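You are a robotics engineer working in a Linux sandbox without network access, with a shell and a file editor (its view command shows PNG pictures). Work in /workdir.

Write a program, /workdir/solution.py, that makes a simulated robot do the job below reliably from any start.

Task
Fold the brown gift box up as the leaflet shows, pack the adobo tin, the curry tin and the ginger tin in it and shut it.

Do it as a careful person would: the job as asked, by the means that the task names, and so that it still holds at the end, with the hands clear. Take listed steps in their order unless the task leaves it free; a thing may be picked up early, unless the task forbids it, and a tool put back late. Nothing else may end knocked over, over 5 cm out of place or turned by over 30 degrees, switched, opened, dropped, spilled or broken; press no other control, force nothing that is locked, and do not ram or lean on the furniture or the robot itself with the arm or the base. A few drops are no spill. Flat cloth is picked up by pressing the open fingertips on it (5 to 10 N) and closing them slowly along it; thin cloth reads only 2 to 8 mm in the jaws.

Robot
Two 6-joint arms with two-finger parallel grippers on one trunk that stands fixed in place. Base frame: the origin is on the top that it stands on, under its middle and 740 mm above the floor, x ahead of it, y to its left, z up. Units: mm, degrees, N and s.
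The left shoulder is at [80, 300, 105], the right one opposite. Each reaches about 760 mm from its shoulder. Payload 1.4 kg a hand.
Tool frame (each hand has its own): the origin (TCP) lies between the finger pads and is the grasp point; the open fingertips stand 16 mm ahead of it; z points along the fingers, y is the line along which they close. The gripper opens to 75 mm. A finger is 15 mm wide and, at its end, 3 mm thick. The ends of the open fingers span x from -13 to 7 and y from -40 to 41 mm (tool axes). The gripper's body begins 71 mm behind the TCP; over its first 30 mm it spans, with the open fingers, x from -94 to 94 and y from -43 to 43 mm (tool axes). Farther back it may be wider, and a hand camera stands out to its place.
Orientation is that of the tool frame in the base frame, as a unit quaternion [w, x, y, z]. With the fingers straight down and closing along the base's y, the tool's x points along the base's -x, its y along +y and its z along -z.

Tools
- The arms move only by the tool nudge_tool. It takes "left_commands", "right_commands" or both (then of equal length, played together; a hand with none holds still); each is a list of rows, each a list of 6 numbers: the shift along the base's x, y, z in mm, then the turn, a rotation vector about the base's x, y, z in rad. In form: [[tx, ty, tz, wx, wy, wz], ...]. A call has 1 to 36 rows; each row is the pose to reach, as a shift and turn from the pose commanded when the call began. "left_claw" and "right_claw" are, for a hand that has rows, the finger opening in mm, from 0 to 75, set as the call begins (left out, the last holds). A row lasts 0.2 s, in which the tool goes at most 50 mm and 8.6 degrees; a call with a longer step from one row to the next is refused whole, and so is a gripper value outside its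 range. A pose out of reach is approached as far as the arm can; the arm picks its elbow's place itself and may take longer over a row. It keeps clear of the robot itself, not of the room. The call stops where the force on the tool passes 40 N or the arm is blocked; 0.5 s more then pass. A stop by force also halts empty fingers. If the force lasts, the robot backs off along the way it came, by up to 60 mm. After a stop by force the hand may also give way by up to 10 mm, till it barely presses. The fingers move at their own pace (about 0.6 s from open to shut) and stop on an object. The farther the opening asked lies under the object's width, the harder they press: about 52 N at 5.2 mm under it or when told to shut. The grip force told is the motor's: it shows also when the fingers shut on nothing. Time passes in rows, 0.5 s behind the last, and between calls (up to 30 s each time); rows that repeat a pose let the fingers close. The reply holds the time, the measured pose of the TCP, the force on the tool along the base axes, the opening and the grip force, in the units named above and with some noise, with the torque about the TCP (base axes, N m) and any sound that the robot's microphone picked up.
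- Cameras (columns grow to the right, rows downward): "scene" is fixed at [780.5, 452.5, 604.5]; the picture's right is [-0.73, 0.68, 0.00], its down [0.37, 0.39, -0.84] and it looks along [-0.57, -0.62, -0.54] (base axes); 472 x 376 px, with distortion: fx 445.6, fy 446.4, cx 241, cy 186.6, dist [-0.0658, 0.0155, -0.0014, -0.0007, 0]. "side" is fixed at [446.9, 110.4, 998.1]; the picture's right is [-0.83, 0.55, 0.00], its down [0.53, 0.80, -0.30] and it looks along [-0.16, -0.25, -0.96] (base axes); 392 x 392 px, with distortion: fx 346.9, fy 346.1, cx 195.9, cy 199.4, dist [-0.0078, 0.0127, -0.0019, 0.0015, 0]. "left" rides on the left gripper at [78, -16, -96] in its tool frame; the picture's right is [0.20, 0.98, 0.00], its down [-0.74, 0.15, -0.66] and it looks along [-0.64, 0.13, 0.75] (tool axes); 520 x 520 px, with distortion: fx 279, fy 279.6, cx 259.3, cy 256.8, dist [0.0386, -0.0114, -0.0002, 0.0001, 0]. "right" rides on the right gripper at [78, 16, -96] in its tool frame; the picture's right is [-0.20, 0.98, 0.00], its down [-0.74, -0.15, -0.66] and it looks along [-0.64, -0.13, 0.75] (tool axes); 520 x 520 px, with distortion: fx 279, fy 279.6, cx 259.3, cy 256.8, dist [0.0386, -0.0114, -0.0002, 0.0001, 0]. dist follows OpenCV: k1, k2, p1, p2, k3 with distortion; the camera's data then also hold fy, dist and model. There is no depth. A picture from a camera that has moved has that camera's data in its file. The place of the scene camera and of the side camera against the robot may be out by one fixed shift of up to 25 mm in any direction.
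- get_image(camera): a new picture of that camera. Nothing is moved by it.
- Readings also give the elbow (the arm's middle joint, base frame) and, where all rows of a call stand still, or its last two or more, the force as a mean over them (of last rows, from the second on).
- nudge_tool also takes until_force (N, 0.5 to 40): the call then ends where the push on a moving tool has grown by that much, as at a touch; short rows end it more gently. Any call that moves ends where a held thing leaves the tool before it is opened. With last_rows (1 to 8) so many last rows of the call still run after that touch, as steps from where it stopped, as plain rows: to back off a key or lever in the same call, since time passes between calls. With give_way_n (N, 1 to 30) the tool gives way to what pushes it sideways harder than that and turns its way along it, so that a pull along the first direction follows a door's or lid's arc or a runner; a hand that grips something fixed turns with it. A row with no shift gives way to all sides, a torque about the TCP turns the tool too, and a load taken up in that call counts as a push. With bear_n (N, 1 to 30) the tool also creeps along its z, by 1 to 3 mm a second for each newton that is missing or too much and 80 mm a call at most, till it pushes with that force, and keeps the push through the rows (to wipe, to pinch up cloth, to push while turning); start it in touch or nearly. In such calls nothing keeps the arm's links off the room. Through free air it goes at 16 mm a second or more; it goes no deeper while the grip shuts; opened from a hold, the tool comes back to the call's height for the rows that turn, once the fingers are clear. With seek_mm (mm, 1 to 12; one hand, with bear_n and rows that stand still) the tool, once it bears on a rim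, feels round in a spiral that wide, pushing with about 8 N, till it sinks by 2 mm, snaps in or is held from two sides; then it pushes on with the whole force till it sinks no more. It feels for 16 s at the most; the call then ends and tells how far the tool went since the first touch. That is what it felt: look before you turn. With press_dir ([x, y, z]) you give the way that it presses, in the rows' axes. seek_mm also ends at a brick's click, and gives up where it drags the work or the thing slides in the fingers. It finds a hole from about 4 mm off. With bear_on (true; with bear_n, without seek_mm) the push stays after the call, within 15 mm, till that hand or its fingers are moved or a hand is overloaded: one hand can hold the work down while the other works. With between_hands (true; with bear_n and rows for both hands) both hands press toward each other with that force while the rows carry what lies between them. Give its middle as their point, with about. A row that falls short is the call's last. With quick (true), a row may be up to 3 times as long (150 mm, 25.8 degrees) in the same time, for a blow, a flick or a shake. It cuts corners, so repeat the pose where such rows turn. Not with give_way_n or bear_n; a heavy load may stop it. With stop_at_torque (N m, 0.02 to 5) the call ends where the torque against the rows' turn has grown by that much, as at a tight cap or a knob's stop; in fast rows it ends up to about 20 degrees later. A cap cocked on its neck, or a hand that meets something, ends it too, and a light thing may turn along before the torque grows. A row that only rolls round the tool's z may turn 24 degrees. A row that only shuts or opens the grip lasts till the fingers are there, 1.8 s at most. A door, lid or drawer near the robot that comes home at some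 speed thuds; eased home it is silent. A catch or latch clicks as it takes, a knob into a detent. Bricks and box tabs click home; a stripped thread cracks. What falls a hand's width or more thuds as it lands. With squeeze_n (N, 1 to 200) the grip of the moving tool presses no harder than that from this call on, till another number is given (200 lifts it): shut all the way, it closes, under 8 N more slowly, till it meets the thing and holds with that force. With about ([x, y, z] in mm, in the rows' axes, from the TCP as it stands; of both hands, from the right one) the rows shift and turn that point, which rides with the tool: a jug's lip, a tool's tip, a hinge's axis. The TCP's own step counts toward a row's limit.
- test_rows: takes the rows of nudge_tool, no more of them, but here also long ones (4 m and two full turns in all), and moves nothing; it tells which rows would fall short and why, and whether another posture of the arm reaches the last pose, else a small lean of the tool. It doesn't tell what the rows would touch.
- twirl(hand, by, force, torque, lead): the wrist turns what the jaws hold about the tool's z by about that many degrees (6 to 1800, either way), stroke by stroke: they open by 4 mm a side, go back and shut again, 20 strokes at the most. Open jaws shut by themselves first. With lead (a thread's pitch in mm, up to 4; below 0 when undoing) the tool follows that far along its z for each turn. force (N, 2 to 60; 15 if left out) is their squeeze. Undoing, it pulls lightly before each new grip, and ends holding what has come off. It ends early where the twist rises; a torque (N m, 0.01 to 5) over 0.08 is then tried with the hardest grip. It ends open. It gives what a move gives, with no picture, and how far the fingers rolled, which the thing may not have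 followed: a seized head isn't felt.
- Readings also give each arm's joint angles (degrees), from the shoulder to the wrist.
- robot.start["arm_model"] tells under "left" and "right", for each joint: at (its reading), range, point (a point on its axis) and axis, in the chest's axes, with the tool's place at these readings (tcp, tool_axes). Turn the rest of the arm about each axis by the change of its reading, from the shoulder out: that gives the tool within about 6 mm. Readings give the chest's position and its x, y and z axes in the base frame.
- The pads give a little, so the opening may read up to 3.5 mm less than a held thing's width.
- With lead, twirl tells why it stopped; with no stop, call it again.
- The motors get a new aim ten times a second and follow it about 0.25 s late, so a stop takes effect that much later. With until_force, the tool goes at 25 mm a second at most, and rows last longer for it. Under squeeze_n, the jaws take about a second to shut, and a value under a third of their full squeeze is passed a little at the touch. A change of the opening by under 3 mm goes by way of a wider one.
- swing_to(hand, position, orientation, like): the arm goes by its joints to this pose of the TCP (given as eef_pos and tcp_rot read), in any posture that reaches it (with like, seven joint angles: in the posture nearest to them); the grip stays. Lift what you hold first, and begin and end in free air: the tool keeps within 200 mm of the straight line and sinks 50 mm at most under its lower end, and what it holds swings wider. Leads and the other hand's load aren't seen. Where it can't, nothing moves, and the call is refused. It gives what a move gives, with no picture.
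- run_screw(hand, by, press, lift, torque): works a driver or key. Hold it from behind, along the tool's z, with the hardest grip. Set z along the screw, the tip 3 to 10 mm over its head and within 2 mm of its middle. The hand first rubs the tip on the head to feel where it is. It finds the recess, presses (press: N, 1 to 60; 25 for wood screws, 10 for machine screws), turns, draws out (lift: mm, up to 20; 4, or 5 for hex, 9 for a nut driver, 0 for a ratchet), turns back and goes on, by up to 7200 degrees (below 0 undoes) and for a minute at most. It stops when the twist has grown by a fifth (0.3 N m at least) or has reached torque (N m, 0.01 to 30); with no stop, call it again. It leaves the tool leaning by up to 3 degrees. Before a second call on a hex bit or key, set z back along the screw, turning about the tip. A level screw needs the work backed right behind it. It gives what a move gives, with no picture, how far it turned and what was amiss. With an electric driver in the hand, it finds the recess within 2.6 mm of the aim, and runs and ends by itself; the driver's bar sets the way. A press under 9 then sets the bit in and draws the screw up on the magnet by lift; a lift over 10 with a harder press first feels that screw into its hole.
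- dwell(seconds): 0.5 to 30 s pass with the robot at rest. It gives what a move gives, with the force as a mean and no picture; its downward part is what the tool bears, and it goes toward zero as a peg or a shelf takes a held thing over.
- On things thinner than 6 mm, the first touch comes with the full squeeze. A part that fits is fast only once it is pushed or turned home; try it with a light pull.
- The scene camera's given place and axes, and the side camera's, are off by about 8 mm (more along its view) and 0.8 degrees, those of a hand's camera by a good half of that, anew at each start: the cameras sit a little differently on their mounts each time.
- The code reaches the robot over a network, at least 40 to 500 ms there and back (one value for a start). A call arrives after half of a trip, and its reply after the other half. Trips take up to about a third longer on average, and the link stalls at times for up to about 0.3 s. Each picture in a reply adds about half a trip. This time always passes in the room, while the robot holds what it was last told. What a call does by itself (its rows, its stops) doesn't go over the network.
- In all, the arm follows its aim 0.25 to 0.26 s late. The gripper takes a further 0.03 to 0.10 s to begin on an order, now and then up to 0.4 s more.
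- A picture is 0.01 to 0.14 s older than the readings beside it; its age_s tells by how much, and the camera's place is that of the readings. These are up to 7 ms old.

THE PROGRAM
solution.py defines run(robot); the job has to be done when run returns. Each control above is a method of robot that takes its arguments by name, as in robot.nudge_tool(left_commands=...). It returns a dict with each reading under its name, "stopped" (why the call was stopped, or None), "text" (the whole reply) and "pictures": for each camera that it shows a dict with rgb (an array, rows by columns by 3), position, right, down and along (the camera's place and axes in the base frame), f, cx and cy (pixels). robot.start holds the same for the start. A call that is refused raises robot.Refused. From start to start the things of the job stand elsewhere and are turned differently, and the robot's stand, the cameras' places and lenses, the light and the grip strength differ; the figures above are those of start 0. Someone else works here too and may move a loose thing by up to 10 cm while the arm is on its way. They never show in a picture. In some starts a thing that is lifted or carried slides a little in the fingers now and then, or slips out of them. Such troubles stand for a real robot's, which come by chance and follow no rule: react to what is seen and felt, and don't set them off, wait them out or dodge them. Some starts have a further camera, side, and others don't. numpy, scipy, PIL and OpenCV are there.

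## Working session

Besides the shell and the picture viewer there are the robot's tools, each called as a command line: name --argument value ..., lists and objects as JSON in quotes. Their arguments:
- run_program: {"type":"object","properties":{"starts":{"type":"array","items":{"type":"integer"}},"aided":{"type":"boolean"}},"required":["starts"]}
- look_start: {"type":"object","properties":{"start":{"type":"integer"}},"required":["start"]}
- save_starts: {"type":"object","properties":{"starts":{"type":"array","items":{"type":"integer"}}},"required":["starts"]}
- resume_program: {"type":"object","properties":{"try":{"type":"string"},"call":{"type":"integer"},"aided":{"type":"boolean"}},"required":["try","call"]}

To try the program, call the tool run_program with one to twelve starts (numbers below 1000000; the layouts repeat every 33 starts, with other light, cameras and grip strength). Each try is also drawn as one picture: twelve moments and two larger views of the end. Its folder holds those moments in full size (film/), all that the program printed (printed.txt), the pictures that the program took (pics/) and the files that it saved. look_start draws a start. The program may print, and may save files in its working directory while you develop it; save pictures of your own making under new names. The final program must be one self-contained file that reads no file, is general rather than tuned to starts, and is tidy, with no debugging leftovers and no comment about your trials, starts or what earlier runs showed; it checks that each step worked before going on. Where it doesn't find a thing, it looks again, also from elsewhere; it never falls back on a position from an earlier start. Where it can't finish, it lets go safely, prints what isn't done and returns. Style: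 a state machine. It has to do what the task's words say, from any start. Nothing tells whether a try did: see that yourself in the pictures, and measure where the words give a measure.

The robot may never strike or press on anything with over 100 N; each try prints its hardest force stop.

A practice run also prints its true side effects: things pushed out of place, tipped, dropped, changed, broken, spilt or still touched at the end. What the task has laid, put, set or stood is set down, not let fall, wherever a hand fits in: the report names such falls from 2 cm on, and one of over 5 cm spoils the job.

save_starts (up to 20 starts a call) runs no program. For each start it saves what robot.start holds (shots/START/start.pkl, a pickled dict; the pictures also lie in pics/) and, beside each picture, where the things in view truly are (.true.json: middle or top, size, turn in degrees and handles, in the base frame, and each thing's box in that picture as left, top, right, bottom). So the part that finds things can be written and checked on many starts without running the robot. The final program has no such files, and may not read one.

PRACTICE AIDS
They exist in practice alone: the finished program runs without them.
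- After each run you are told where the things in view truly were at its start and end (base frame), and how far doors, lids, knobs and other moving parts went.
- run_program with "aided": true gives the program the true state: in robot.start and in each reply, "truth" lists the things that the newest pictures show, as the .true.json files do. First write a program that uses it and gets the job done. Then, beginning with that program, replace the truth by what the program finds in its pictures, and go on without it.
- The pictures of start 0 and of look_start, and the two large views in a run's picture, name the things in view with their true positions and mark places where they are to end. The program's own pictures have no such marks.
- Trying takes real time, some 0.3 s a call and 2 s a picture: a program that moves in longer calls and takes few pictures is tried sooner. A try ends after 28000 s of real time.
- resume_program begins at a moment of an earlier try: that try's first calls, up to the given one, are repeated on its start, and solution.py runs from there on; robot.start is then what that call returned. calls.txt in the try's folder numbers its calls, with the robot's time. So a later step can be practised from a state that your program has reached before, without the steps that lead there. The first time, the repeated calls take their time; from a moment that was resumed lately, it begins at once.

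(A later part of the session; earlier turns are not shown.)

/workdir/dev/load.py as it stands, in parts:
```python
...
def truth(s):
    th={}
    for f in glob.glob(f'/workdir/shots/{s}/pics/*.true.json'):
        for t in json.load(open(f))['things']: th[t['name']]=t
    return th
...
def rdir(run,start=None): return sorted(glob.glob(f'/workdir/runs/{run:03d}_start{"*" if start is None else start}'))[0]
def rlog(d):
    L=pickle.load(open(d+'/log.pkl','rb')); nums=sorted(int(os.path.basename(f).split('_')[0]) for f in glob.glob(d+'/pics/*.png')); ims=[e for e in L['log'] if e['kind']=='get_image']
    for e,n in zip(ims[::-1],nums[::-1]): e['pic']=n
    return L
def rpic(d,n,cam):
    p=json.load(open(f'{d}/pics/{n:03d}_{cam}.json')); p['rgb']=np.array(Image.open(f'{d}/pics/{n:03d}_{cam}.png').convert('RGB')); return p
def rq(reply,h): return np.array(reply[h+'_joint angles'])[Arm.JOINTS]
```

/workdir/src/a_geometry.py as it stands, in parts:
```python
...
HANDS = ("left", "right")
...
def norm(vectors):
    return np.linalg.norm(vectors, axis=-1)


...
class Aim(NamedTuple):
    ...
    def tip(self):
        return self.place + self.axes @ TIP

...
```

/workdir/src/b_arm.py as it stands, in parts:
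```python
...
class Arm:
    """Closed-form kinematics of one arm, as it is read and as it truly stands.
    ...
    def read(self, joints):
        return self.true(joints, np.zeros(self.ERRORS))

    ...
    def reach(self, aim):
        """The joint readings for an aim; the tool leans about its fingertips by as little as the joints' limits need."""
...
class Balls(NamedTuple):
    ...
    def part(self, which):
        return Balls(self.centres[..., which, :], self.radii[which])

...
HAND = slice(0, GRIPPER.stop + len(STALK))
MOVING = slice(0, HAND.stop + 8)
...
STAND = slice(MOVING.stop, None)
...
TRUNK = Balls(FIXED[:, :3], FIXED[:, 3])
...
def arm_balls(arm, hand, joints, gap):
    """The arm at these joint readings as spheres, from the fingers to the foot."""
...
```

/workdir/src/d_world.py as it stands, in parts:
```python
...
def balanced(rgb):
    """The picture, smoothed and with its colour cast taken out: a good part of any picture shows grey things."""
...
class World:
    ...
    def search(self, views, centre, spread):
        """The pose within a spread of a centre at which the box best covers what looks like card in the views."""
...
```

```bash
cd /workdir && cat dev/debug.py && cat dev/load.py && cat tmp/board.py
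```

```text
# ---- development layer (never part of the final program)
import base64, io, pickle, time, zlib, traceback
np.set_printoptions(suppress=True, precision=1, linewidth=200)


class Recorder:
    Refused = Exception

    def __init__(self, robot):
        self._robot, self.start, self.log, self.n, self.truth, self.job = robot, robot.start, [], 0, {}, None
        self.Refused = robot.Refused
        self.take(robot.start)

    def take(self, reply):
        for t in reply.get("truth") or []:
            self.truth[t["name"].replace("brown gift box ", "")] = dict(t, n=self.n)

    def __getattr__(self, name):
        def call(**args):
            reply = getattr(self._robot, name)(**args)
            self.n += 1
            self.take(reply)
            body = self.job.body if self.job else None
            self.log.append({"n": self.n, "kind": name, "args": args, "reply": {k: v for k, v in reply.items() if k != "pictures"},
                             "sent": body and copy.deepcopy((body.sent, body.goal, body.lead)), "mean": body and self.job.world.mean.copy(),
                             "cov": name == "get_image" and body and self.job.world.covariance.astype(np.float32)})
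            for line in reply["text"].split("\n"):
                if any(w in line for w in ("short by", "heard")) and name != "test_rows": note(f"   !! {self.n} {line[-70:]}")
            if reply["stopped"]: note(f"   STOP {self.n} {reply['stopped'][:130]}")
            return reply
        return call


class Loader(pickle.Unpickler):
    def find_class(self, module, name):
        return globals()[name] if name in OWN else super().find_class(module, name)


OWN = [k for k, v in list(globals().items()) if isinstance(v, type) and v.__module__ == Trouble.__module__]


class Dumper(pickle.Pickler):
    def persistent_id(self, obj):
        if isinstance(obj, type) and obj.__name__ in OWN: return "c" + obj.__name__
        if isinstance(obj, Recorder): return "robot"
        if isinstance(obj, list) and len(obj) > 4 and isinstance(obj[0], View): return ("album", [])
        if isinstance(obj, np.ndarray) and obj.ndim == 3 and obj.size > 300000: return ("image", obj.shape)
        if isinstance(obj, dict) and "pictures" in obj: return ("reply", {k: v for k, v in obj.items() if k not in ("pictures", "truth")})


def dumped(job):
    out = io.BytesIO(); Dumper(out).dump(job); return zlib.compress(out.getvalue())


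def loaded(data, robot):
    class L(pickle.Unpickler):
        def persistent_load(self, key):
            if key == "robot": return robot
            if isinstance(key, str): return globals()[key[1:]]
            return np.zeros(key[1], np.float32) if key[0] == "image" else key[1]
    return L(io.BytesIO(zlib.decompress(data))).load()


def short(name): return "".join(w[0] for w in name.split())


TRUE_NAMES = {"front": "front wall", "back": "back wall", "lid": "lid", "flap": "tuck flap"}
for _s in HANDS: TRUE_NAMES.update({f"{_s} {a}": f"{_s} {b}" for a, b in (("front ear", "front ear"), ("back ear", "back ear"), ("outer", "outer wall"), ("top", "wall top"), ("inner", "inner wall"), ("wing", "lid wing"))})


def report(job, tag=""):
    rec, w = job.body.robot, job.world
    b = rec.truth.get("brown gift box"); p = w.mean[w.at["pose"]]
    text = f"{rec.n} {tag} {p[0]:.0f},{p[1]:.0f},{p[2] % 360:.0f}"
    if b: text += f" e{p[0] - b['centre'][0]:.0f},{p[1] - b['centre'][1]:.0f},{wrapped(p[2] - b['yaw']):.0f}" + (f" t{b['tilt']}" if b['tilt'] else "")
    for name, true in TRUE_NAMES.items():
        t = rec.truth.get(true, {}); t = t.get("now") if t.get("n", 0) > rec.n - 6 else None
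        if abs(w.angle(name)) > 3 or abs(t or 0) > 3:
            last = SHOWN.get(name, (0, 0))
            if abs(w.angle(name) - last[0]) > 5 or (t is not None and abs(t - last[1]) > 5):
                text += f" {short(name) if ' ' in name else name[:2]}={w.angle(name):.0f}" + ("" if t is None else f"/{t:.0f}"); SHOWN[name] = (w.angle(name), last[1] if t is None else t)
    note(text)


SHOWN, NOTES, SNAP, STOP_AT = {}, [], None, None


def note(text): NOTES.append(text)


def traced(cls, name, after):
    plain = getattr(cls, name)
    def wrapper(self, *a, **k):
        out = plain(self, *a, **k); after(self, out, *a, **k); return out
    setattr(cls, name, wrapper)


traced(Worker, "locate", lambda job, out, *a, **k: (a or k.get("spread", 6) > 3) and report(job, "L"))
traced(World, "read_creases", lambda w, out, *a: out and note("   unseen " + " ".join(map(short, out))))
traced(Worker, "station", lambda job, out, *a, **k: "sweep" in k or note(f"   station {out[0].round()} room {out[1]:.0f}"))
traced(World, "correct", lambda w, out, view, *a, **k: FITS.append((view.camera, out)))
FITS, DEFAULTS, SETBACKS = [], {"setbacks": 0, "ear_side": 0, "packer": "left", "load": None, "shut": False, "creased": True, "calibrated": list(HANDS)}, 3


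def _said(self, *a):
    Exception.__init__(self, *a); st = traceback.extract_stack()[:-1]
    note(f"TROUBLE {a[0][:150]} @ " + " ".join(f.name for f in st if f.filename == st[-1].filename and f.name not in ("run", "step", "wrapper")))


Trouble.__init__ = _said
traced(Job, "note_tin", lambda job, out, name, place: note(f"   {name} at {job.frame(job.packer).inside(place).round()} true {job.body.robot.truth.get(name, {}).get('centre')}"))


def run(robot):
    rec = Recorder(robot)
    if SNAP:
        job = loaded(base64.b85decode(SNAP), rec); rec.n = job.calls
        if "left_joint angles" in robot.start: job.body.reply = robot.start
        for k, v in DEFAULTS.items(): job.__dict__.setdefault(k, v)
    else: job = Job(rec)
    rec.job, line = job, []
    try:
        while job.state and job.state != STOP_AT:
            job.calls = rec.n; open(f"snap_{rec.n}_{job.state}.pkl", "wb").write(dumped(job))
            note(f"== {rec.n} {job.state}"); line.append(f"{rec.n}:{job.state}"); job.step()
            if job.setbacks > SETBACKS: break
        job.calls = rec.n; open(f"snap_{rec.n}_{job.state}.pkl", "wb").write(dumped(job))
    except Trouble as e:
        note(f"TROUBLE {rec.n} {e} " + " ".join(f.name + ":" + str(f.lineno) for f in traceback.extract_tb(e.__traceback__)[2:6]))
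        for c in job.fixed: rec.get_image(camera=c)
        report(job, "end")
    except Exception:
        note(traceback.format_exc()[-900:])
    finally:
        open("notes.txt", "w").write("\n".join(NOTES) + "\n"); print(line[-1:], "setbacks", job.setbacks, f"cpu {time.process_time():.0f}")
        pickle.dump({"log": rec.log, "fits": FITS, "start": {k: v for k, v in robot.start.items() if k != "pictures"}}, open("log.pkl", "wb"))
import sys,os,pickle,json,glob,time
for _f in sorted(glob.glob('/workdir/src/*.py')): exec(compile(open(_f).read(),_f,'exec'))
np.set_printoptions(suppress=True,precision=1,linewidth=180)
from PIL import Image
def shot(s): return pickle.load(open(f'/workdir/shots/{s}/start.pkl','rb'))
def truth(s):
    th={}
    for f in glob.glob(f'/workdir/shots/{s}/pics/*.true.json'):
        for t in json.load(open(f))['things']: th[t['name']]=t
    return th
def rundir(run): return sorted(glob.glob('/workdir/runs/*'))[run] if run<0 else glob.glob(f'/workdir/runs/{run:03d}_*')[0]
def runpic(run,name):
    d=rundir(run); p=json.load(open(f'{d}/pics/{name}.json')); p['rgb']=np.array(Image.open(f'{d}/pics/{name}.png').convert('RGB')); return p
def runlog(run): return pickle.load(open(rundir(run)+'/log.pkl','rb'))
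def drawn(world,view,scale=1,box=None):
    im=cv2.resize(np.clip(view.image,0,255).astype(np.uint8)[...,::-1],None,fx=scale,fy=scale,interpolation=cv2.INTER_CUBIC).copy()
    o=Outline(world.orient(view),box or world.box())
    if len(o.points):
        for p,l,f in zip(o.pixels,o.likelihoods(view),o.free):
            cv2.circle(im,tuple(((p+.5)*scale*4-2).round().astype(int)),5,((0,200,0) if f else (255,160,0)) if l>.4 else (0,0,255),-1,cv2.LINE_AA,2)
    return im
def sheet(ims,cols,w=400,labels=None,name='a'):
    ims=[cv2.resize(i,(w,int(w*i.shape[0]/i.shape[1])),interpolation=cv2.INTER_AREA) for i in ims]; h=max(i.shape[0] for i in ims)
    for i,l in zip(ims,labels or []): cv2.putText(i,str(l),(4,16),0,.55,(0,0,255),2)
    ims=[np.pad(i,((0,h-i.shape[0]),(0,0),(0,0))) for i in ims]
    while len(ims)%cols: ims.append(ims[0]*0)
    cv2.imwrite(f'/workdir/tmp/{name}.png',np.vstack([np.hstack(ims[i:i+cols]) for i in range(0,len(ims),cols)]))
def startviews(S):
    arms={h:Arm(S['arm_model'][h],np.array(S['chest position'])) for h in HANDS}; w=World(arms)
    q={h:np.array(S[h+'_joint angles'])[Arm.JOINTS] for h in HANDS}; views={}
    for c,p in S['pictures'].items():
        balls=TRUNK.joined(*[arm_balls(arms[h],h,q[h],75).part(GRIPPER if h==c else slice(None)) for h in HANDS])
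        views[c]=View(c,p,q.get(c),balls)
    return w,views
def rdir(run,start=None): return sorted(glob.glob(f'/workdir/runs/{run:03d}_start{"*" if start is None else start}'))[0]
def rlog(d):
    L=pickle.load(open(d+'/log.pkl','rb')); nums=sorted(int(os.path.basename(f).split('_')[0]) for f in glob.glob(d+'/pics/*.png')); ims=[e for e in L['log'] if e['kind']=='get_image']
    for e,n in zip(ims[::-1],nums[::-1]): e['pic']=n
    return L
def rpic(d,n,cam):
    p=json.load(open(f'{d}/pics/{n:03d}_{cam}.json')); p['rgb']=np.array(Image.open(f'{d}/pics/{n:03d}_{cam}.png').convert('RGB')); return p
def rq(reply,h): return np.array(reply[h+'_joint angles'])[Arm.JOINTS]
"""board.py RUN.. : when the board moved"""
exec(open('dev/load.py').read())
import re
for d in sorted(sum((glob.glob(f'runs/{int(r):03d}_*') for r in sys.argv[1:]),[])):
    L=rlog(d); st=[(int(a),b) for a,b in re.findall(r'== (\d+) (\w+)',open(d+'/notes.txt').read())]; last=None; t=''; box=None
    for e in L['log']:
        for x in e['reply'].get('truth') or []:
            if x['name']=='brown gift box': box=x
            if 'board' in x['name']:
                p=np.r_[x['centre'][:2],x['yaw']]
                if last is not None and norm(p-last)>4: t+=f" {e['n']}({[b for a,b in st if a<e['n']][-1][:9]}){(p-last).astype(int)}@{box['centre'][0]:.0f},{box['centre'][1]:.0f},{box['yaw']:.0f}"
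                if last is None or norm(p-last)>4: last=p
    if t: print(d[5:],t)
```

```bash
cd /workdir && cat > tmp/q4.py <<'EOF'
exec(open('dev/load.py').read())
import re
# all 'robot's body' shortfalls with the pose at which the command ended, and my clearances there
for d in sorted(sum((glob.glob(f'runs/{int(r):03d}_*') for r in sys.argv[1:]),[])):
    L=rlog(d); S=L['start']
    if 'arm_model' not in S: continue
    arms={h:Arm(S['arm_model'][h],np.array(S['chest position'])) for h in HANDS}
    for e in L['log']:
        m=re.search(r"(left|right) hand out of reach.*?row (\d+).*robot's body; short by ([\d.]+) mm and ([\d.]+)",e['reply']['text'])
        if m:
            h=m[1]; q=rq(e['reply'],h); b=arm_balls(arms[h],h,q,e['reply'][h+'_finger_gap']); mv=b.part(MOVING)
            g=norm(mv.centres[:,None]-TRUNK.centres)-mv.radii[:,None]-TRUNK.radii; i,k=np.unravel_index(g.argmin(),g.shape)
            hd,st=b.part(HAND),b.part(STAND); g2=norm(hd.centres[:,None]-st.centres)-hd.radii[:,None]-st.radii; i2,k2=np.unravel_index(g2.argmin(),g2.shape)
            print(d[5:],e['n'],h,m[3],arms[h].read(q).tip.round(),q.round(),'z',arms[h].read(q).axes[:,2].round(1),'x',arms[h].read(q).axes[:,0].round(1),'trunk',i,k,g.min().round(),'stand',i2,k2,g2.min().round())
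EOF
python3 tmp/q4.py 95 94 | cut -c1-220; python3 tmp/board.py 95; python3 - <<'EOF'
exec(open('/workdir/dev/load.py').read())
for s in (0,12):
    T=truth(s)
    for n,t in T.items():
        if 'brown gift box ' not in n: print(s,n,t.get('centre'),t.get('size'),t.get('yaw'))
EOF
```

```text
094_start2 299 left 11.0 [111. 149.  26.] [ 59. -30. 145.  55.  68. -56.] z [-0.2 -0.3 -0.9] x [ 0.4  0.8 -0.4] trunk 11 26 5.0 stand 32 2 22.0
094_start2 300 left 23.0 [111. 148.  26.] [ 59. -30. 145.  54.  68. -56.] z [-0.2 -0.3 -0.9] x [ 0.4  0.8 -0.4] trunk 11 26 5.0 stand 32 2 22.0
094_start2 335 left 5.0 [197. 158.  20.] [ 45. -18. 140.  44.  88.  -2.] z [ 0.1 -0.2 -1. ] x [-0.7  0.7 -0.2] trunk 32 26 34.0 stand 32 2 4.0
094_start2 336 left 17.0 [198. 157.  19.] [ 44. -18. 140.  44.  88.  -2.] z [ 0.2 -0.2 -1. ] x [-0.7  0.7 -0.3] trunk 32 26 34.0 stand 32 2 5.0
094_start2 354 left 4.0 [199. 162.  17.] [ 44. -18. 140.  44.  89.  -3.] z [ 0.2 -0.2 -1. ] x [-0.7  0.7 -0.2] trunk 32 26 34.0 stand 32 2 3.0
094_start2 355 left 14.0 [201. 160.  16.] [ 44. -18. 140.  43.  89.  -3.] z [ 0.2 -0.2 -1. ] x [-0.7  0.7 -0.2] trunk 32 26 32.0 stand 32 2 4.0
094_start2 357 left 13.0 [201. 161.  14.] [ 44. -18. 141.  43.  89.  -3.] z [ 0.2 -0.2 -1. ] x [-0.7  0.7 -0.2] trunk 32 26 31.0 stand 32 2 4.0
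095_start0 344 left 1.0 [173. 287.  93.] [ 17. -34. 131.  78.  86. -47.] z [ 0.1 -0.1 -1. ] x [-0.4  0.9 -0.1] trunk 9 27 51.0 stand 11 2 6.0
095_start0 360 left 9.0 [169. 245.  78.] [ 20. -38. 136.  74.  74. -57.] z [ 0.  -0.3 -1. ] x [-0.2  0.9 -0.3] trunk 9 26 39.0 stand 13 2 5.0
095_start0 363 left 12.0 [169. 248.  77.] [ 21. -38. 136.  74.  75. -57.] z [ 0.  -0.3 -1. ] x [-0.2  0.9 -0.3] trunk 9 27 39.0 stand 13 2 3.0
095_start0 364 left 22.0 [169. 248.  77.] [ 21. -38. 136.  74.  75. -57.] z [ 0.  -0.3 -1. ] x [-0.2  0.9 -0.3] trunk 9 27 39.0 stand 13 2 3.0
095_start0 380 left 8.0 [170. 251.  80.] [ 22. -38. 136.  74.  78. -56.] z [ 0.  -0.3 -1. ] x [-0.2  0.9 -0.3] trunk 9 27 40.0 stand 13 2 3.0
095_start0 383 left 14.0 [169. 251.  80.] [ 22. -38. 136.  74.  78. -56.] z [ 0.  -0.3 -1. ] x [-0.2  0.9 -0.3] trunk 9 27 39.0 stand 13 2 2.0
095_start0 384 left 25.0 [169. 251.  80.] [ 22. -38. 136.  74.  78. -56.] z [ 0.  -0.3 -1. ] x [-0.2  0.9 -0.3] trunk 9 27 39.0 stand 13 2 2.0
095_start0 400 left 13.0 [169. 239.  78.] [ 24. -39. 136.  72.  76. -53.] z [ 0.1 -0.3 -1. ] x [-0.2  0.9 -0.3] trunk 9 26 38.0 stand 13 2 7.0
095_start0 403 left 12.0 [165. 243.  77.] [ 25. -39. 137.  73.  77. -52.] z [ 0.  -0.3 -1. ] x [-0.2  0.9 -0.3] trunk 9 26 35.0 stand 13 2 3.0
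095_start0 408 left 9.0 [167. 253.  54.] [ 22. -38. 142.  68.  79. -44.] z [ 0.1 -0.2 -1. ] x [-0.4  0.9 -0.2] trunk 10 26 28.0 stand 15 2 0.0
095_start0 411 left 19.0 [168. 253.  54.] [ 22. -38. 142.  68.  79. -44.] z [ 0.1 -0.2 -1. ] x [-0.4  0.9 -0.2] trunk 10 26 29.0 stand 15 2 0.0
095_start0 427 left 11.0 [163. 243.  83.] [ 24. -38. 135.  75.  76. -54.] z [ 0.  -0.3 -1. ] x [-0.2  0.9 -0.3] trunk 9 26 37.0 stand 13 2 5.0
095_start0 430 left 11.0 [163. 244.  83.] [ 24. -39. 135.  75.  77. -53.] z [ 0.  -0.3 -1. ] x [-0.2  0.9 -0.3] trunk 9 26 37.0 stand 13 2 4.0
095_start0 435 left 7.0 [169. 251.  43.] [ 22. -38. 144.  65.  80. -43.] z [ 0.1 -0.2 -1. ] x [-0.4  0.9 -0.2] trunk 10 26 26.0 stand 15 2 -0.0
095_start0 438 left 17.0 [171. 250.  43.] [ 22. -38. 144.  64.  80. -43.] z [ 0.1 -0.2 -1. ] x [-0.4  0.9 -0.2] trunk 10 26 27.0 stand 15 2 1.0
095_start1 405 right 10.0 [ 255. -284.  138.] [-12. -55. 139.  52.  66. -28.] z [ 0.7  0.3 -0.7] x [-0.6 -0.3 -0.8] trunk 32 24 71.0 stand 32 2 -2.0
095_start1 406 right 12.0 [ 256. -282.  138.] [-11. -55. 139.  51.  66. -28.] z [ 0.7  0.3 -0.6] x [-0.6 -0.3 -0.8] trunk 32 24 71.0 stand 32 2 -1.0
095_start1 407 right 4.0 [ 256. -282.  138.] [-11. -55. 139.  51.  66. -28.] z [ 0.7  0.3 -0.6] x [-0.6 -0.3 -0.8] trunk 32 24 71.0 stand 32 2 -1.0
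095_start1 412 left 25.0 [149. -44. 131.] [100.  19.  94.  83. 156. 114.] z [ 0.9 -0.1 -0.4] x [-0.4 -0.1 -0.9] trunk 36 7 -47.0 stand 25 0 172.0
095_start1 434 right 15.0 [ 259. -281.  133.] [-15. -56. 141.  50.  60. -37.] z [ 0.7  0.3 -0.6] x [-0.5 -0.4 -0.8] trunk 32 24 64.0 stand 32 2 3.0
095_start1 440 left 10.0 [150. -49. 127.] [100.  21.  93.  82. 157. 113.] z [ 0.9 -0.1 -0.4] x [-0.4 -0.1 -0.9] trunk 36 7 -50.0 stand 25 0 175.0
095_start1 441 left 22.0 [150. -50. 127.] [100.  21.  93.  82. 157. 113.] z [ 0.9 -0.1 -0.4] x [-0.4 -0.1 -0.9] trunk 36 7 -50.0 stand 25 0 175.0
095_start1 449 left 8.0 [164. -25. 114.] [ 96.  16.  97.  77. 149.  99.] z [ 0.9  0.  -0.5] x [-0.5  0.  -0.9] trunk 36 7 -21.0 stand 25 0 174.0
095_start1 450 left 9.0 [163. -25. 113.] [ 96.  16.  97.  77. 149.  99.] z [ 0.9  0.  -0.5] x [-0.5  0.  -0.9] trunk 36 7 -21.0 stand 25 0 174.0
095_start1 451 left 11.0 [166. -21. 110.] [ 94.  15.  98.  75. 147.  95.] z [ 0.8  0.  -0.5] x [-0.5  0.1 -0.8] trunk 28 5 -16.0 stand 25 0 176.0
095_start1 452 left 3.0 [165. -22. 109.] [ 94.  15.  98.  75. 147.  95.] z [ 0.8  0.  -0.5] x [-0.5  0.1 -0.8] trunk 28 5 -16.0 stand 25 0 176.0
095_start1 454 left 20.0 [145. -19. 123.] [ 98.  15.  95.  82. 146. 100.] z [ 0.8  0.  -0.6] x [-0.6  0.1 -0.8] trunk 33 5 -33.0 stand 25 0 167.0
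095_start1 474 right 4.0 [ 253. -264.  134.] [ -2. -58. 142.  50.  68. -34.] z [ 0.7  0.3 -0.6] x [-0.4 -0.5 -0.7] trunk 32 24 67.0 stand 32 2 1.0
095_start1 475 right 5.0 [ 253. -264.  133.] [ -2. -58. 142.  50.  68. -33.] z [ 0.7  0.3 -0.6] x [-0.4 -0.5 -0.8] trunk 32 24 66.0 stand 32 2 0.0
095_start1 476 right 5.0 [ 253. -264.  133.] [ -2. -58. 142.  50.  68. -33.] z [ 0.7  0.3 -0.6] x [-0.4 -0.5 -0.8] trunk 32 24 66.0 stand 32 2 0.0
095_start1 477 right 5.0 [ 253. -264.  133.] [ -2. -58. 142.  50.  68. -33.] z [ 0.7  0.3 -0.6] x [-0.4 -0.5 -0.8] trunk 32 24 66.0 stand 32 2 0.0
095_start1 478 right 5.0 [ 253. -264.  133.] [ -2. -58. 142.  50.  68. -33.] z [ 0.7  0.3 -0.6] x [-0.4 -0.5 -0.8] trunk 32 24 66.0 stand 32 2 0.0
095_start31 396 left 5.0 [256. 234. 129.] [ 19. -54. 141.  46.  85. -23.] z [ 0.7 -0.3 -0.7] x [-0.4  0.6 -0.7] trunk 32 28 73.0 stand 32 2 3.0
095_start31 397 left 8.0 [256. 230. 129.] [ 19. -54. 141.  46.  84. -23.] z [ 0.7 -0.3 -0.7] x [-0.4  0.6 -0.7] trunk 32 28 73.0 stand 32 2 3.0
095_start31 398 left 8.0 [256. 230. 129.] [ 19. -54. 141.  46.  84. -23.] z [ 0.7 -0.3 -0.7] x [-0.4  0.6 -0.7] trunk 32 28 73.0 stand 32 2 3.0
095_start31 399 left 7.0 [256. 230. 129.] [ 19. -54. 141.  46.  84. -23.] z [ 0.7 -0.3 -0.7] x [-0.4  0.6 -0.7] trunk 32 28 72.0 stand 32 2 2.0
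095_start31 400 left 15.0 [256. 230. 129.] [ 19. -54. 141.  46.  84. -23.] z [ 0.7 -0.3 -0.7] x [-0.4  0.6 -0.7] trunk 32 28 72.0 stand 32 2 2.0
095_start31 419 left 7.0 [213. 225.  94.] [ 38. -43. 138.  59.  96. -23.] z [ 0.4 -0.2 -0.9] x [-0.4  0.8 -0.4] trunk 32 28 80.0 stand 32 2 7.0
095_start31 438 left 7.0 [215. 194. 123.] [ 30. -48. 136.  55.  84.  -7.] z [ 0.5 -0.4 -0.8] x [-0.6  0.5 -0.6] trunk 32 27 77.0 stand 32 2 1.0
095_start31 439 left 15.0 [217. 190. 125.] [ 30. -48. 136.  54.  83.  -8.] z [ 0.5 -0.4 -0.8] x [-0.6  0.5 -0.6] trunk 32 27 77.0 stand 32 2 2.0
095_start31 458 left 15.0 [221. 184. 112.] [ 26. -48. 140.  49.  80.   3.] z [ 0.5 -0.4 -0.8] x [-0.7  0.3 -0.6] trunk 32 27 64.0 stand 32 2 3.0
095_start0  56(drag_to_e)[3 7 4]@370,-126,62 91(turn_roun)[-52  21  -9]@306,-226,112
095_start2  318(fetch_tin)[ 4  5 -1]@325,-100,-102 338(fetch_tin)[5 3 1]@325,-103,-101
0 brown gift box [286.0, -243.0, 2.0] [206.0, 128.0, 3.0] 59.0
0 adobo tin [342.0, 112.0, 17.0] [51.0, 51.0, 18.0] 40.0
0 curry tin [276.0, 170.0, 17.0] [51.0, 51.0, 18.0] 49.0
0 ginger tin [209.0, 227.0, 17.0] [51.0, 51.0, 18.0] 58.0
0 white tin board [276.0, 170.0, 4.0] [90.0, 270.0, 8.0] 49.0
12 brown gift box [339.0, 216.0, 2.0] [206.0, 128.0, 3.0] 98.0
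12 adobo tin [7.0, 468.0, 17.0] [51.0, 51.0, 18.0] -94.0
12 curry tin [95.0, 475.0, 17.0] [51.0, 51.0, 18.0] -85.0
12 ginger tin [183.0, 483.0, 17.0] [51.0, 51.0, 18.0] -76.0
```

```bash
cd /workdir && sed -n 1,22p runs/095_start0/notes.txt | cut -c1-200; python3 - <<'EOF'
exec(open('/workdir/dev/load.py').read())
L=rlog(rdir(95,0)); last=''
for e in L['log']:
    if 40<=e['n']<=95:
        T={t['name']:t for t in e['reply'].get('truth') or []}; B=T.get('brown gift box'); D=T.get('white tin board'); r=e['reply']
        t=(f"box {B['centre'][:2]} {B['yaw']}" if B else '')+(f" board {D['centre'][:2]} {D['yaw']}" if D else '')
        if e['kind']!='get_image': print(e['n'],t,'L',np.round(r['left_eef_pos']),'R',np.round(r['right_eef_pos']))
EOF
```

```text
== 0 survey
== 33 drag_to_edge
   station [ 351. -136.   59.] room 8
45 L 345,-149,60 e-7,-1,-1
   station [ 353. -138.   60.] room 10
57 L 363,-128,62 e-7,-2,-0
   station [ 356. -140.   62.] room 10
== 57 lift_ear
   station [ 274. -223.  124.] room 16
74 L 280,-234,122 e-8,-1,0 rfe=49/49
== 74 bend_front
   station [ 303. -209.  110.] room 25
90 L 299,-227,112 e-7,-1,-0 fr=30/31
== 90 turn_round
   station [ 359. -212.  291.] room 25
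107 L 356,-207,291 e-8,-2,-1 t1 fr=89/91
== 107 raise_back
121 L 356,-218,290 e-8,-1,-1 fr=53/53 ba=92/92
== 121 crease_back
135 L 360,-218,291 e-8,-2,-1 ba=87 lbe=-19/-19 rbe=-20
== 135 fold_ears
   station [ 278. -289.  261.] room 25
40 box [352.0, -148.0] 61.0 L [292. 333. 145.] R [366. -87.  23.]
41 box [352.0, -148.0] 61.0 L [292. 333. 145.] R [368. -86.  80.]
44 box [352.0, -148.0] 61.0 L [292. 333. 145.] R [ 356. -175.   72.]
46 box [352.0, -148.0] 61.0 L [292. 333. 145.] R [ 336. -129.   60.]
49 box [352.0, -148.0] 61.0 L [292. 333. 145.] R [ 331. -132.   26.]
50 box [352.0, -148.0] 61.0 L [291. 333. 145.] R [ 335. -129.   16.]
51 box [370.0, -126.0] 62.0 L [291. 333. 145.] R [361. -93.  20.]
52 box [370.0, -126.0] 62.0 L [291. 333. 145.] R [361. -94.  22.]
53 box [370.0, -126.0] 62.0 L [291. 333. 145.] R [362. -94.  80.]
56 box [370.0, -126.0] 62.0 board [279.0, 177.0] 53.0 L [291. 333. 145.] R [ 314. -113.  115.]
58 box [370.0, -126.0] 62.0 board [279.0, 177.0] 53.0 L [291. 333. 145.] R [ 297. -480.  144.]
59 box [370.0, -126.0] 62.0 L [529. -18.  73.] R [ 297. -480.  145.]
63 box [370.0, -126.0] 62.0 L [529. -18.  74.] R [ 297. -480.  145.]
64 box [370.0, -126.0] 62.0 L [509. -58.  19.] R [ 297. -480.  145.]
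65 box [368.0, -129.0] 60.0 L [512. -61.  48.] R [ 297. -480.  145.]
66 box [372.0, -131.0] 62.0 L [502. -88.  54.] R [ 297. -480.  145.]
67 box [285.0, -225.0] 124.0 L [300. -90.  50.] R [ 298. -480.  145.]
68 box [285.0, -224.0] 124.0 L [301. -90.  50.] R [ 298. -480.  145.]
69 box [288.0, -230.0] 123.0 L [302. -90.  50.] R [ 298. -480.  145.]
70 box [288.0, -233.0] 122.0 L [ 277. -104.   92.] R [ 298. -480.  145.]
73 box [288.0, -233.0] 122.0 L [ 168. -184.  152.] R [ 298. -481.  145.]
75 box [288.0, -233.0] 122.0 L [281. -51.  73.] R [ 298. -481.  145.]
79 box [288.0, -233.0] 122.0 L [281. -51.  73.] R [ 298. -481.  146.]
80 box [288.0, -233.0] 122.0 L [293. -80.  41.] R [ 298. -481.  146.]
81 box [293.0, -241.0] 122.0 L [ 309. -103.   48.] R [ 298. -481.  146.]
82 box [310.0, -216.0] 111.0 L [357. -83.  48.] R [ 298. -481.  146.]
83 box [313.0, -213.0] 112.0 L [ 311. -100.   46.] R [ 298. -481.  146.]
84 box [314.0, -213.0] 112.0 L [ 311. -100.   47.] R [ 298. -481.  146.]
85 box [310.0, -220.0] 112.0 L [ 311. -100.   47.] R [ 298. -481.  146.]
86 box [306.0, -226.0] 112.0 L [ 274. -108.  102.] R [ 298. -481.  146.]
89 box [306.0, -226.0] 112.0 L [ 303. -111.  123.] R [ 298. -481.  146.]
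91 box [306.0, -226.0] 112.0 board [227.0, 198.0] 44.0 L [293. 332. 146.] R [ 298. -481.  146.]
92 box [306.0, -226.0] 112.0 board [227.0, 198.0] 44.0 L [293. 332. 146.] R [ 374. -148.  116.]
```

View /workdir/start0/pics/000_side.png

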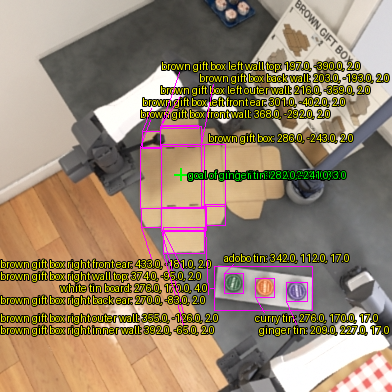

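```bash
cd /workdir && cat tmp/pp.py; python3 - <<'EOF'
exec(open('/workdir/dev/load.py').read())
L=rlog(rdir(95,12))
for e in L['log']:
    if 276<=e['n']<=312:
        r=e['reply']
        print(e['n'], ('pic '+e['args']['camera']) if e['kind']=='get_image' else ('L',np.round(r['left_eef_pos']),np.round(r['left_joint angles'])),end=' | ')
EOF
sed -n '/^def find_tin/,/^class TableEdge/p' src/d_world.py; grep -n "TINS" src/a_geometry.py src/d_world.py
```

```text
"""pp.py run start n1 n2 ... : sheet of pictures (by picture number), cropped about the box for fixed cameras"""
exec(open('dev/load.py').read())
run,s=int(sys.argv[1]),int(sys.argv[2]); d=rdir(run,s); L=rlog(d); S=L['start']
arms={h:Arm(S['arm_model'][h],np.array(S['chest position'])) for h in HANDS}; w=World(arms)
ims=[];labs=[]
for a in sys.argv[3:]:
    e=[e for e in L['log'] if e['n']>=int(a) and e['kind']=='get_image'][0]; cam=e['args']['camera']; p=rpic(d,e['pic'],cam); im=p['rgb'][...,::-1]
    if cam not in HANDS:
        w.set_mean(e['mean']); v=w.orient(View(cam,p,None,TRUNK)); c=v.project(np.r_[w.pose[:2],30]); r=int(260*p['f']/v.depths(np.r_[w.pose[:2],30]))
        im=np.pad(im,((300,300),(300,300),(0,0)))[int(c[1])+300-r:int(c[1])+300+r,int(c[0])+300-r:int(c[0])+300+r]
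    ims.append(cv2.resize(im,(500,500),interpolation=cv2.INTER_CUBIC)); labs.append(f'{a} {cam}')
sheet(ims,min(3,len(ims)),int(os.environ.get('W',450)),labs)
276 pic right | 277 ('L', array([284., 472., 148.]), array([-37.,  12.,   0.,  86.,  82.,  92.,   1.])) | 278 ('L', array([ 11., 466., 104.]), array([-96., -31.,   0., 132.,  65., 113.,  57.])) | 279 pic left | 280 ('L', array([  8., 467.,  62.]), array([-97., -31.,   0., 141.,  55., 113.,  56.])) | 281 pic left | 282 ('L', array([  9., 466., 101.]), array([-96., -31.,   0., 133.,  64., 113.,  56.])) | 283 pic side | 284 pic scene | 285 ('L', array([  9., 470., 101.]), array([-96., -30.,   0., 132.,  64., 113.,  57.])) | 286 pic left | 287 ('L', array([ 10., 467.,  61.]), array([-96., -30.,   0., 141.,  55., 113.,  57.])) | 288 pic left | 289 ('L', array([ 11., 467., 101.]), array([-96., -31.,   0., 132.,  65., 113.,  57.])) | 290 pic side | 291 pic scene | 292 ('L', array([  8., 471., 102.]), array([-96., -30.,   0., 132.,  64., 113.,  56.])) | 293 pic left | 294 ('L', array([  8., 467.,  62.]), array([-97., -30.,   0., 141.,  55., 113.,  56.])) | 295 pic left | 296 ('L', array([ 10., 467., 102.]), array([-96., -31.,   0., 132.,  64., 113.,  57.])) | 297 pic side | 298 pic scene | 299 ('L', array([  9., 471., 102.]), array([-96., -30.,   0., 132.,  64., 113.,  57.])) | 300 pic left | 301 ('L', array([  7., 468.,  63.]), array([-97., -30.,   0., 141.,  55., 113.,  56.])) | 302 pic left | 303 ('L', array([  9., 468., 101.]), array([-96., -31.,   0., 132.,  64., 113.,  57.])) | 304 pic side | 305 pic scene | 306 ('L', array([  8., 472., 102.]), array([-96., -30.,   0., 132.,  64., 113.,  57.])) | 307 pic left | 308 ('L', array([  9., 467.,  62.]), array([-96., -30.,   0., 141.,  55., 113.,  57.])) | 309 pic left | 310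 ('L', array([  9., 468., 100.]), array([-96., -31.,   0., 133.,  64., 113.,  57.])) | 311 pic side | 312 pic scene | def find_tin(views, name, centre, reach, grain, floor=BOARD_HEIGHT, edge=None):
    """The middle of the tin that stands on a floor of this height within reach of a centre, or None."""
    grid = ground_grid(centre, reach + 45, grain, floor + 0.6 * TIN_HEIGHT)
    away = norm(ground_grid((0, 0), 45 // grain * grain, grain, 0))
    disc, ring = ((part / part.sum()).astype(np.float32) for part in (away < TIN_RADIUS - 3, abs(away - 40) < 4))
    allowed = (norm(grid[..., :2] - centre[:2]) < reach) & (edge.overhang(grid) < -10 if edge else True)
    best, place = 0.22, None
    for view in views:
        shown = view.shows(grid).astype(np.float32)
        colours = view.sample(view.project(grid))
        alike = (tin_likeness(colours, name) * shown).astype(np.float32)
        around = np.maximum(alike, (warmth(colours) * shown).astype(np.float32) * (floor > CARD))
        scores = (cv2.filter2D(alike, -1, disc) - cv2.filter2D(around, -1, ring)) * allowed
        peak = np.unravel_index(scores.argmax(), scores.shape)
        if scores[peak] > best:
            blob = grid[(alike > 0.4) & (norm(grid - grid[peak]) < 38)][:, :2].astype(np.float32)
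            hull = cv2.moments(cv2.convexHull(blob))
            best, place = scores[peak], np.array([hull["m10"] / hull["m00"], hull["m01"] / hull["m00"], floor + TIN_HEIGHT / 2])
    return place


class TableEdge(NamedTuple):
src/d_world.py:386:TINS = {"adobo tin": (135, 35), "curry tin": (17, 12), "ginger tin": (268, 32)}
src/d_world.py:399:    wanted, tolerance = TINS[name]
```

```bash
cd /workdir && python3 tmp/pp.py 95 12 279 281 288; sed -n 380,412p src/d_world.py; sed -n '/^class View/,/^class Outline/p' src/d_world.py
```

```text
    def on_tool(self, view, points):
        tool = self.arms[view.camera].true(view.joints)
        return tool.place + points @ tool.axes.T


TINS = {"adobo tin": (135, 35), "curry tin": (17, 12), "ginger tin": (268, 32)}
TIN_RADIUS, TIN_HEIGHT, BOARD_HEIGHT = 25.5, 18, 8
TIN_GAPS = (42, 56)


def ground_grid(centre, reach, grain, height):
    steps = np.arange(-reach, reach + 1, grain)
    return np.stack(np.broadcast_arrays(centre[0] + steps[:, None], centre[1] + steps, height), -1).astype(float)


def tin_likeness(colours, name):
    """How surely colours have the hue of this tin."""
    hue, saturation, value = np.moveaxis(cv2.cvtColor(colours, cv2.COLOR_RGB2HSV), -1, 0)
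    wanted, tolerance = TINS[name]
    least = 0.55 if wanted < 60 else 0.2
    return ramp(-abs(wrapped(hue - wanted)), -tolerance, -0.7 * tolerance) * ramp(saturation, least - 0.1, least + 0.05) * ramp(value, 25, 45)


def find_tin(views, name, centre, reach, grain, floor=BOARD_HEIGHT, edge=None):
    """The middle of the tin that stands on a floor of this height within reach of a centre, or None."""
    grid = ground_grid(centre, reach + 45, grain, floor + 0.6 * TIN_HEIGHT)
    away = norm(ground_grid((0, 0), 45 // grain * grain, grain, 0))
    disc, ring = ((part / part.sum()).astype(np.float32) for part in (away < TIN_RADIUS - 3, abs(away - 40) < 4))
    allowed = (norm(grid[..., :2] - centre[:2]) < reach) & (edge.overhang(grid) < -10 if edge else True)
    best, place = 0.22, None
    for view in views:
        shown = view.shows(grid).astype(np.float32)
class View:
    """A picture, its lens and its camera's pose as given and as estimated, with the robot's shape at that time."""

    def __init__(self, camera, picture, joints, robot):
        self.camera, self.joints, self.robot = camera, joints, robot
        self.image = balanced(picture["rgb"])
        axes = np.column_stack([picture["right"], picture["down"], picture["along"]])
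        self.given = self.eye = Aim(np.array(picture["position"], float), Rotation.from_matrix(axes).as_matrix())
        self.matrix = np.array([[picture["f"], 0, picture["cx"]], [0, picture.get("fy", picture["f"]), picture["cy"]], [0, 0, 1.0]])
        self.dist = np.array(picture.get("dist", np.zeros(5)), float)

    def imagined(self, arm, joints, robot):
        """The view that this hand's camera would have at other joint readings."""
        other, now, then = copy.copy(self), arm.read(self.joints), arm.read(joints)
        other.joints, other.robot = joints, robot
        other.given = self.given.turned(then.axes @ now.axes.T, now.place).shifted(then.place - now.place)
        return other

    def depths(self, points):
        return (points - self.eye.place) @ self.eye.axes[:, 2]

    def project(self, points):
        local = (points - self.eye.place) @ self.eye.axes
        x, y = np.moveaxis(local[..., :2] / np.maximum(local[..., 2:], 1), -1, 0)
        square = np.minimum(x * x + y * y, 2)
        k1, k2, p1, p2, k3 = self.dist
        gain = 1 + square * (k1 + square * (k2 + square * k3))
        bent = np.stack([x * gain + 2 * p1 * x * y + p2 * (square + 2 * x * x), y * gain + 2 * p2 * x * y + p1 * (square + 2 * y * y)], -1)
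        return bent * np.diag(self.matrix)[:2] + self.matrix[:2, 2]

    def on_plane(self, pixels, height):
        flat = cv2.undistortPoints(np.reshape(pixels, (-1, 1, 2)).astype(float), self.matrix, self.dist)[:, 0]
        rays = np.c_[flat, np.ones(len(flat))] @ self.eye.axes.T
        return self.eye.place + rays * ((height - self.eye.place[2]) / np.minimum(rays[:, 2:], -1e-3))

    def frames(self, points, border=4):
        pixels = self.project(points)
        return (self.depths(points) > 30) & (pixels > border).all(-1) & (pixels < np.array(self.image.shape[1::-1]) - border).all(-1)

    def shows(self, points):
        """Whether points are in the picture and not behind the robot."""
        rays = np.reshape(points - self.eye.place, (-1, 3))
        toward = self.robot.centres - self.eye.place
        along = unit(rays) @ toward.T
        covered = (along > 0) & (along < norm(rays)[:, None] + self.robot.radii) & (norm(toward) ** 2 - along ** 2 < self.robot.radii ** 2)
        return self.frames(points) & ~covered.any(1).reshape(points.shape[:-1])

    def uncovered(self):
        """An image that is 1 where the robot does not hide the table."""
        height, width = self.image.shape[:2]
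        grid = np.mgrid[4:height:8, 4:width:8][::-1].transpose(1, 2, 0)
        return cv2.resize(self.shows(self.on_plane(grid, 0)).reshape(grid.shape[:2]).astype(np.float32), (width, height))

    def sample(self, pixels, image=None):
        """The picture's values at these pixels, given in rows."""
        grid = np.reshape(pixels, (-1, pixels.shape[-2], 2)).astype(np.float32)
        values = cv2.remap(self.image if image is None else image, grid, None, cv2.INTER_LINEAR, borderMode=cv2.BORDER_REPLICATE)
        return values.reshape(pixels.shape[:-1] + values.shape[2:])


class Outline:
```

View /workdir/tmp/a.png

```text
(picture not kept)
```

```bash
cd /workdir && sed -n '/^def balanced/,/^class View/p' src/d_world.py && python3 - <<'EOF'
exec(open('/workdir/dev/load.py').read())
d=rdir(95,12); L=rlog(d)
for n,c in ((279,(265,138)),(281,(260,198)),(288,(258,198))):
    e=[e for e in L['log'] if e['n']==n][0]; p=rpic(d,e['pic'],'left'); im=balanced(p['rgb']); hsv=cv2.cvtColor(im,cv2.COLOR_RGB2HSV)
    P=hsv[c[1]-20:c[1]+20,c[0]-35:c[0]+35].reshape(-1,3); print(n,np.percentile(P,[10,50,90],axis=0).round(2).tolist())
    P=hsv[100:125,200:300].reshape(-1,3); print('   board',np.percentile(P,[10,50,90],axis=0).round(2).tolist())
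EOF
```

```text
def balanced(rgb):
    """The picture, smoothed and with its colour cast taken out: a good part of any picture shows grey things."""
    image = cv2.GaussianBlur(np.asarray(rgb, np.float32), (0, 0), 0.7)
    logs = np.log(image[::3, ::3].reshape(-1, 3) + 8)
    logs = logs[(logs[:, 1] > np.log(45)) & (logs.max(1) < np.log(245))]
    if len(logs) < 100:
        return image
    greys = logs[np.argsort(logs[:, 0] - logs[:, 2])[len(logs) // 12:len(logs) // 3]]
    cast = np.median(greys - greys.mean(1, keepdims=True), axis=0)
    return image * np.exp(-np.clip(cast, -0.15, 0.15)).astype(np.float32)


def warmth(colours):
    """How surely colours are those of card or wood, and not of the grey table or the robot."""
    red, green, blue = np.moveaxis(colours + 8, -1, 0)
    return ramp(np.log(red / blue), 0.12, 0.26) * ramp(np.log(green / blue), 0.03, 0.11) * ramp(red, 35, 60)


def cardness(colours):
    """How surely colours are those of lit card, which is yellower than the floor."""
    red, green, blue = np.moveaxis(colours + 8, -1, 0)
    return warmth(colours) * ramp(0.9 * np.log(green / blue) - np.log(red / green), -0.05, 0.03)


class View:
279 [[123.92, 0.07, 95.13], [139.33, 0.13, 118.75], [148.31, 0.22, 175.94]]
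   board [[33.76, 0.05, 45.38], [132.06, 0.23, 93.59], [143.45, 0.46, 154.46]]
281 [[133.63, 0.04, 132.82], [141.48, 0.06, 151.54], [147.86, 0.11, 190.28]]
   board [[30.92, 0.04, 101.44], [37.88, 0.05, 141.44], [45.06, 0.07, 162.41]]
288 [[136.64, 0.04, 135.7], [144.05, 0.07, 156.84], [152.55, 0.11, 195.79]]
   board [[28.0, 0.04, 108.72], [35.34, 0.05, 150.06], [44.3, 0.06, 166.57]]
```

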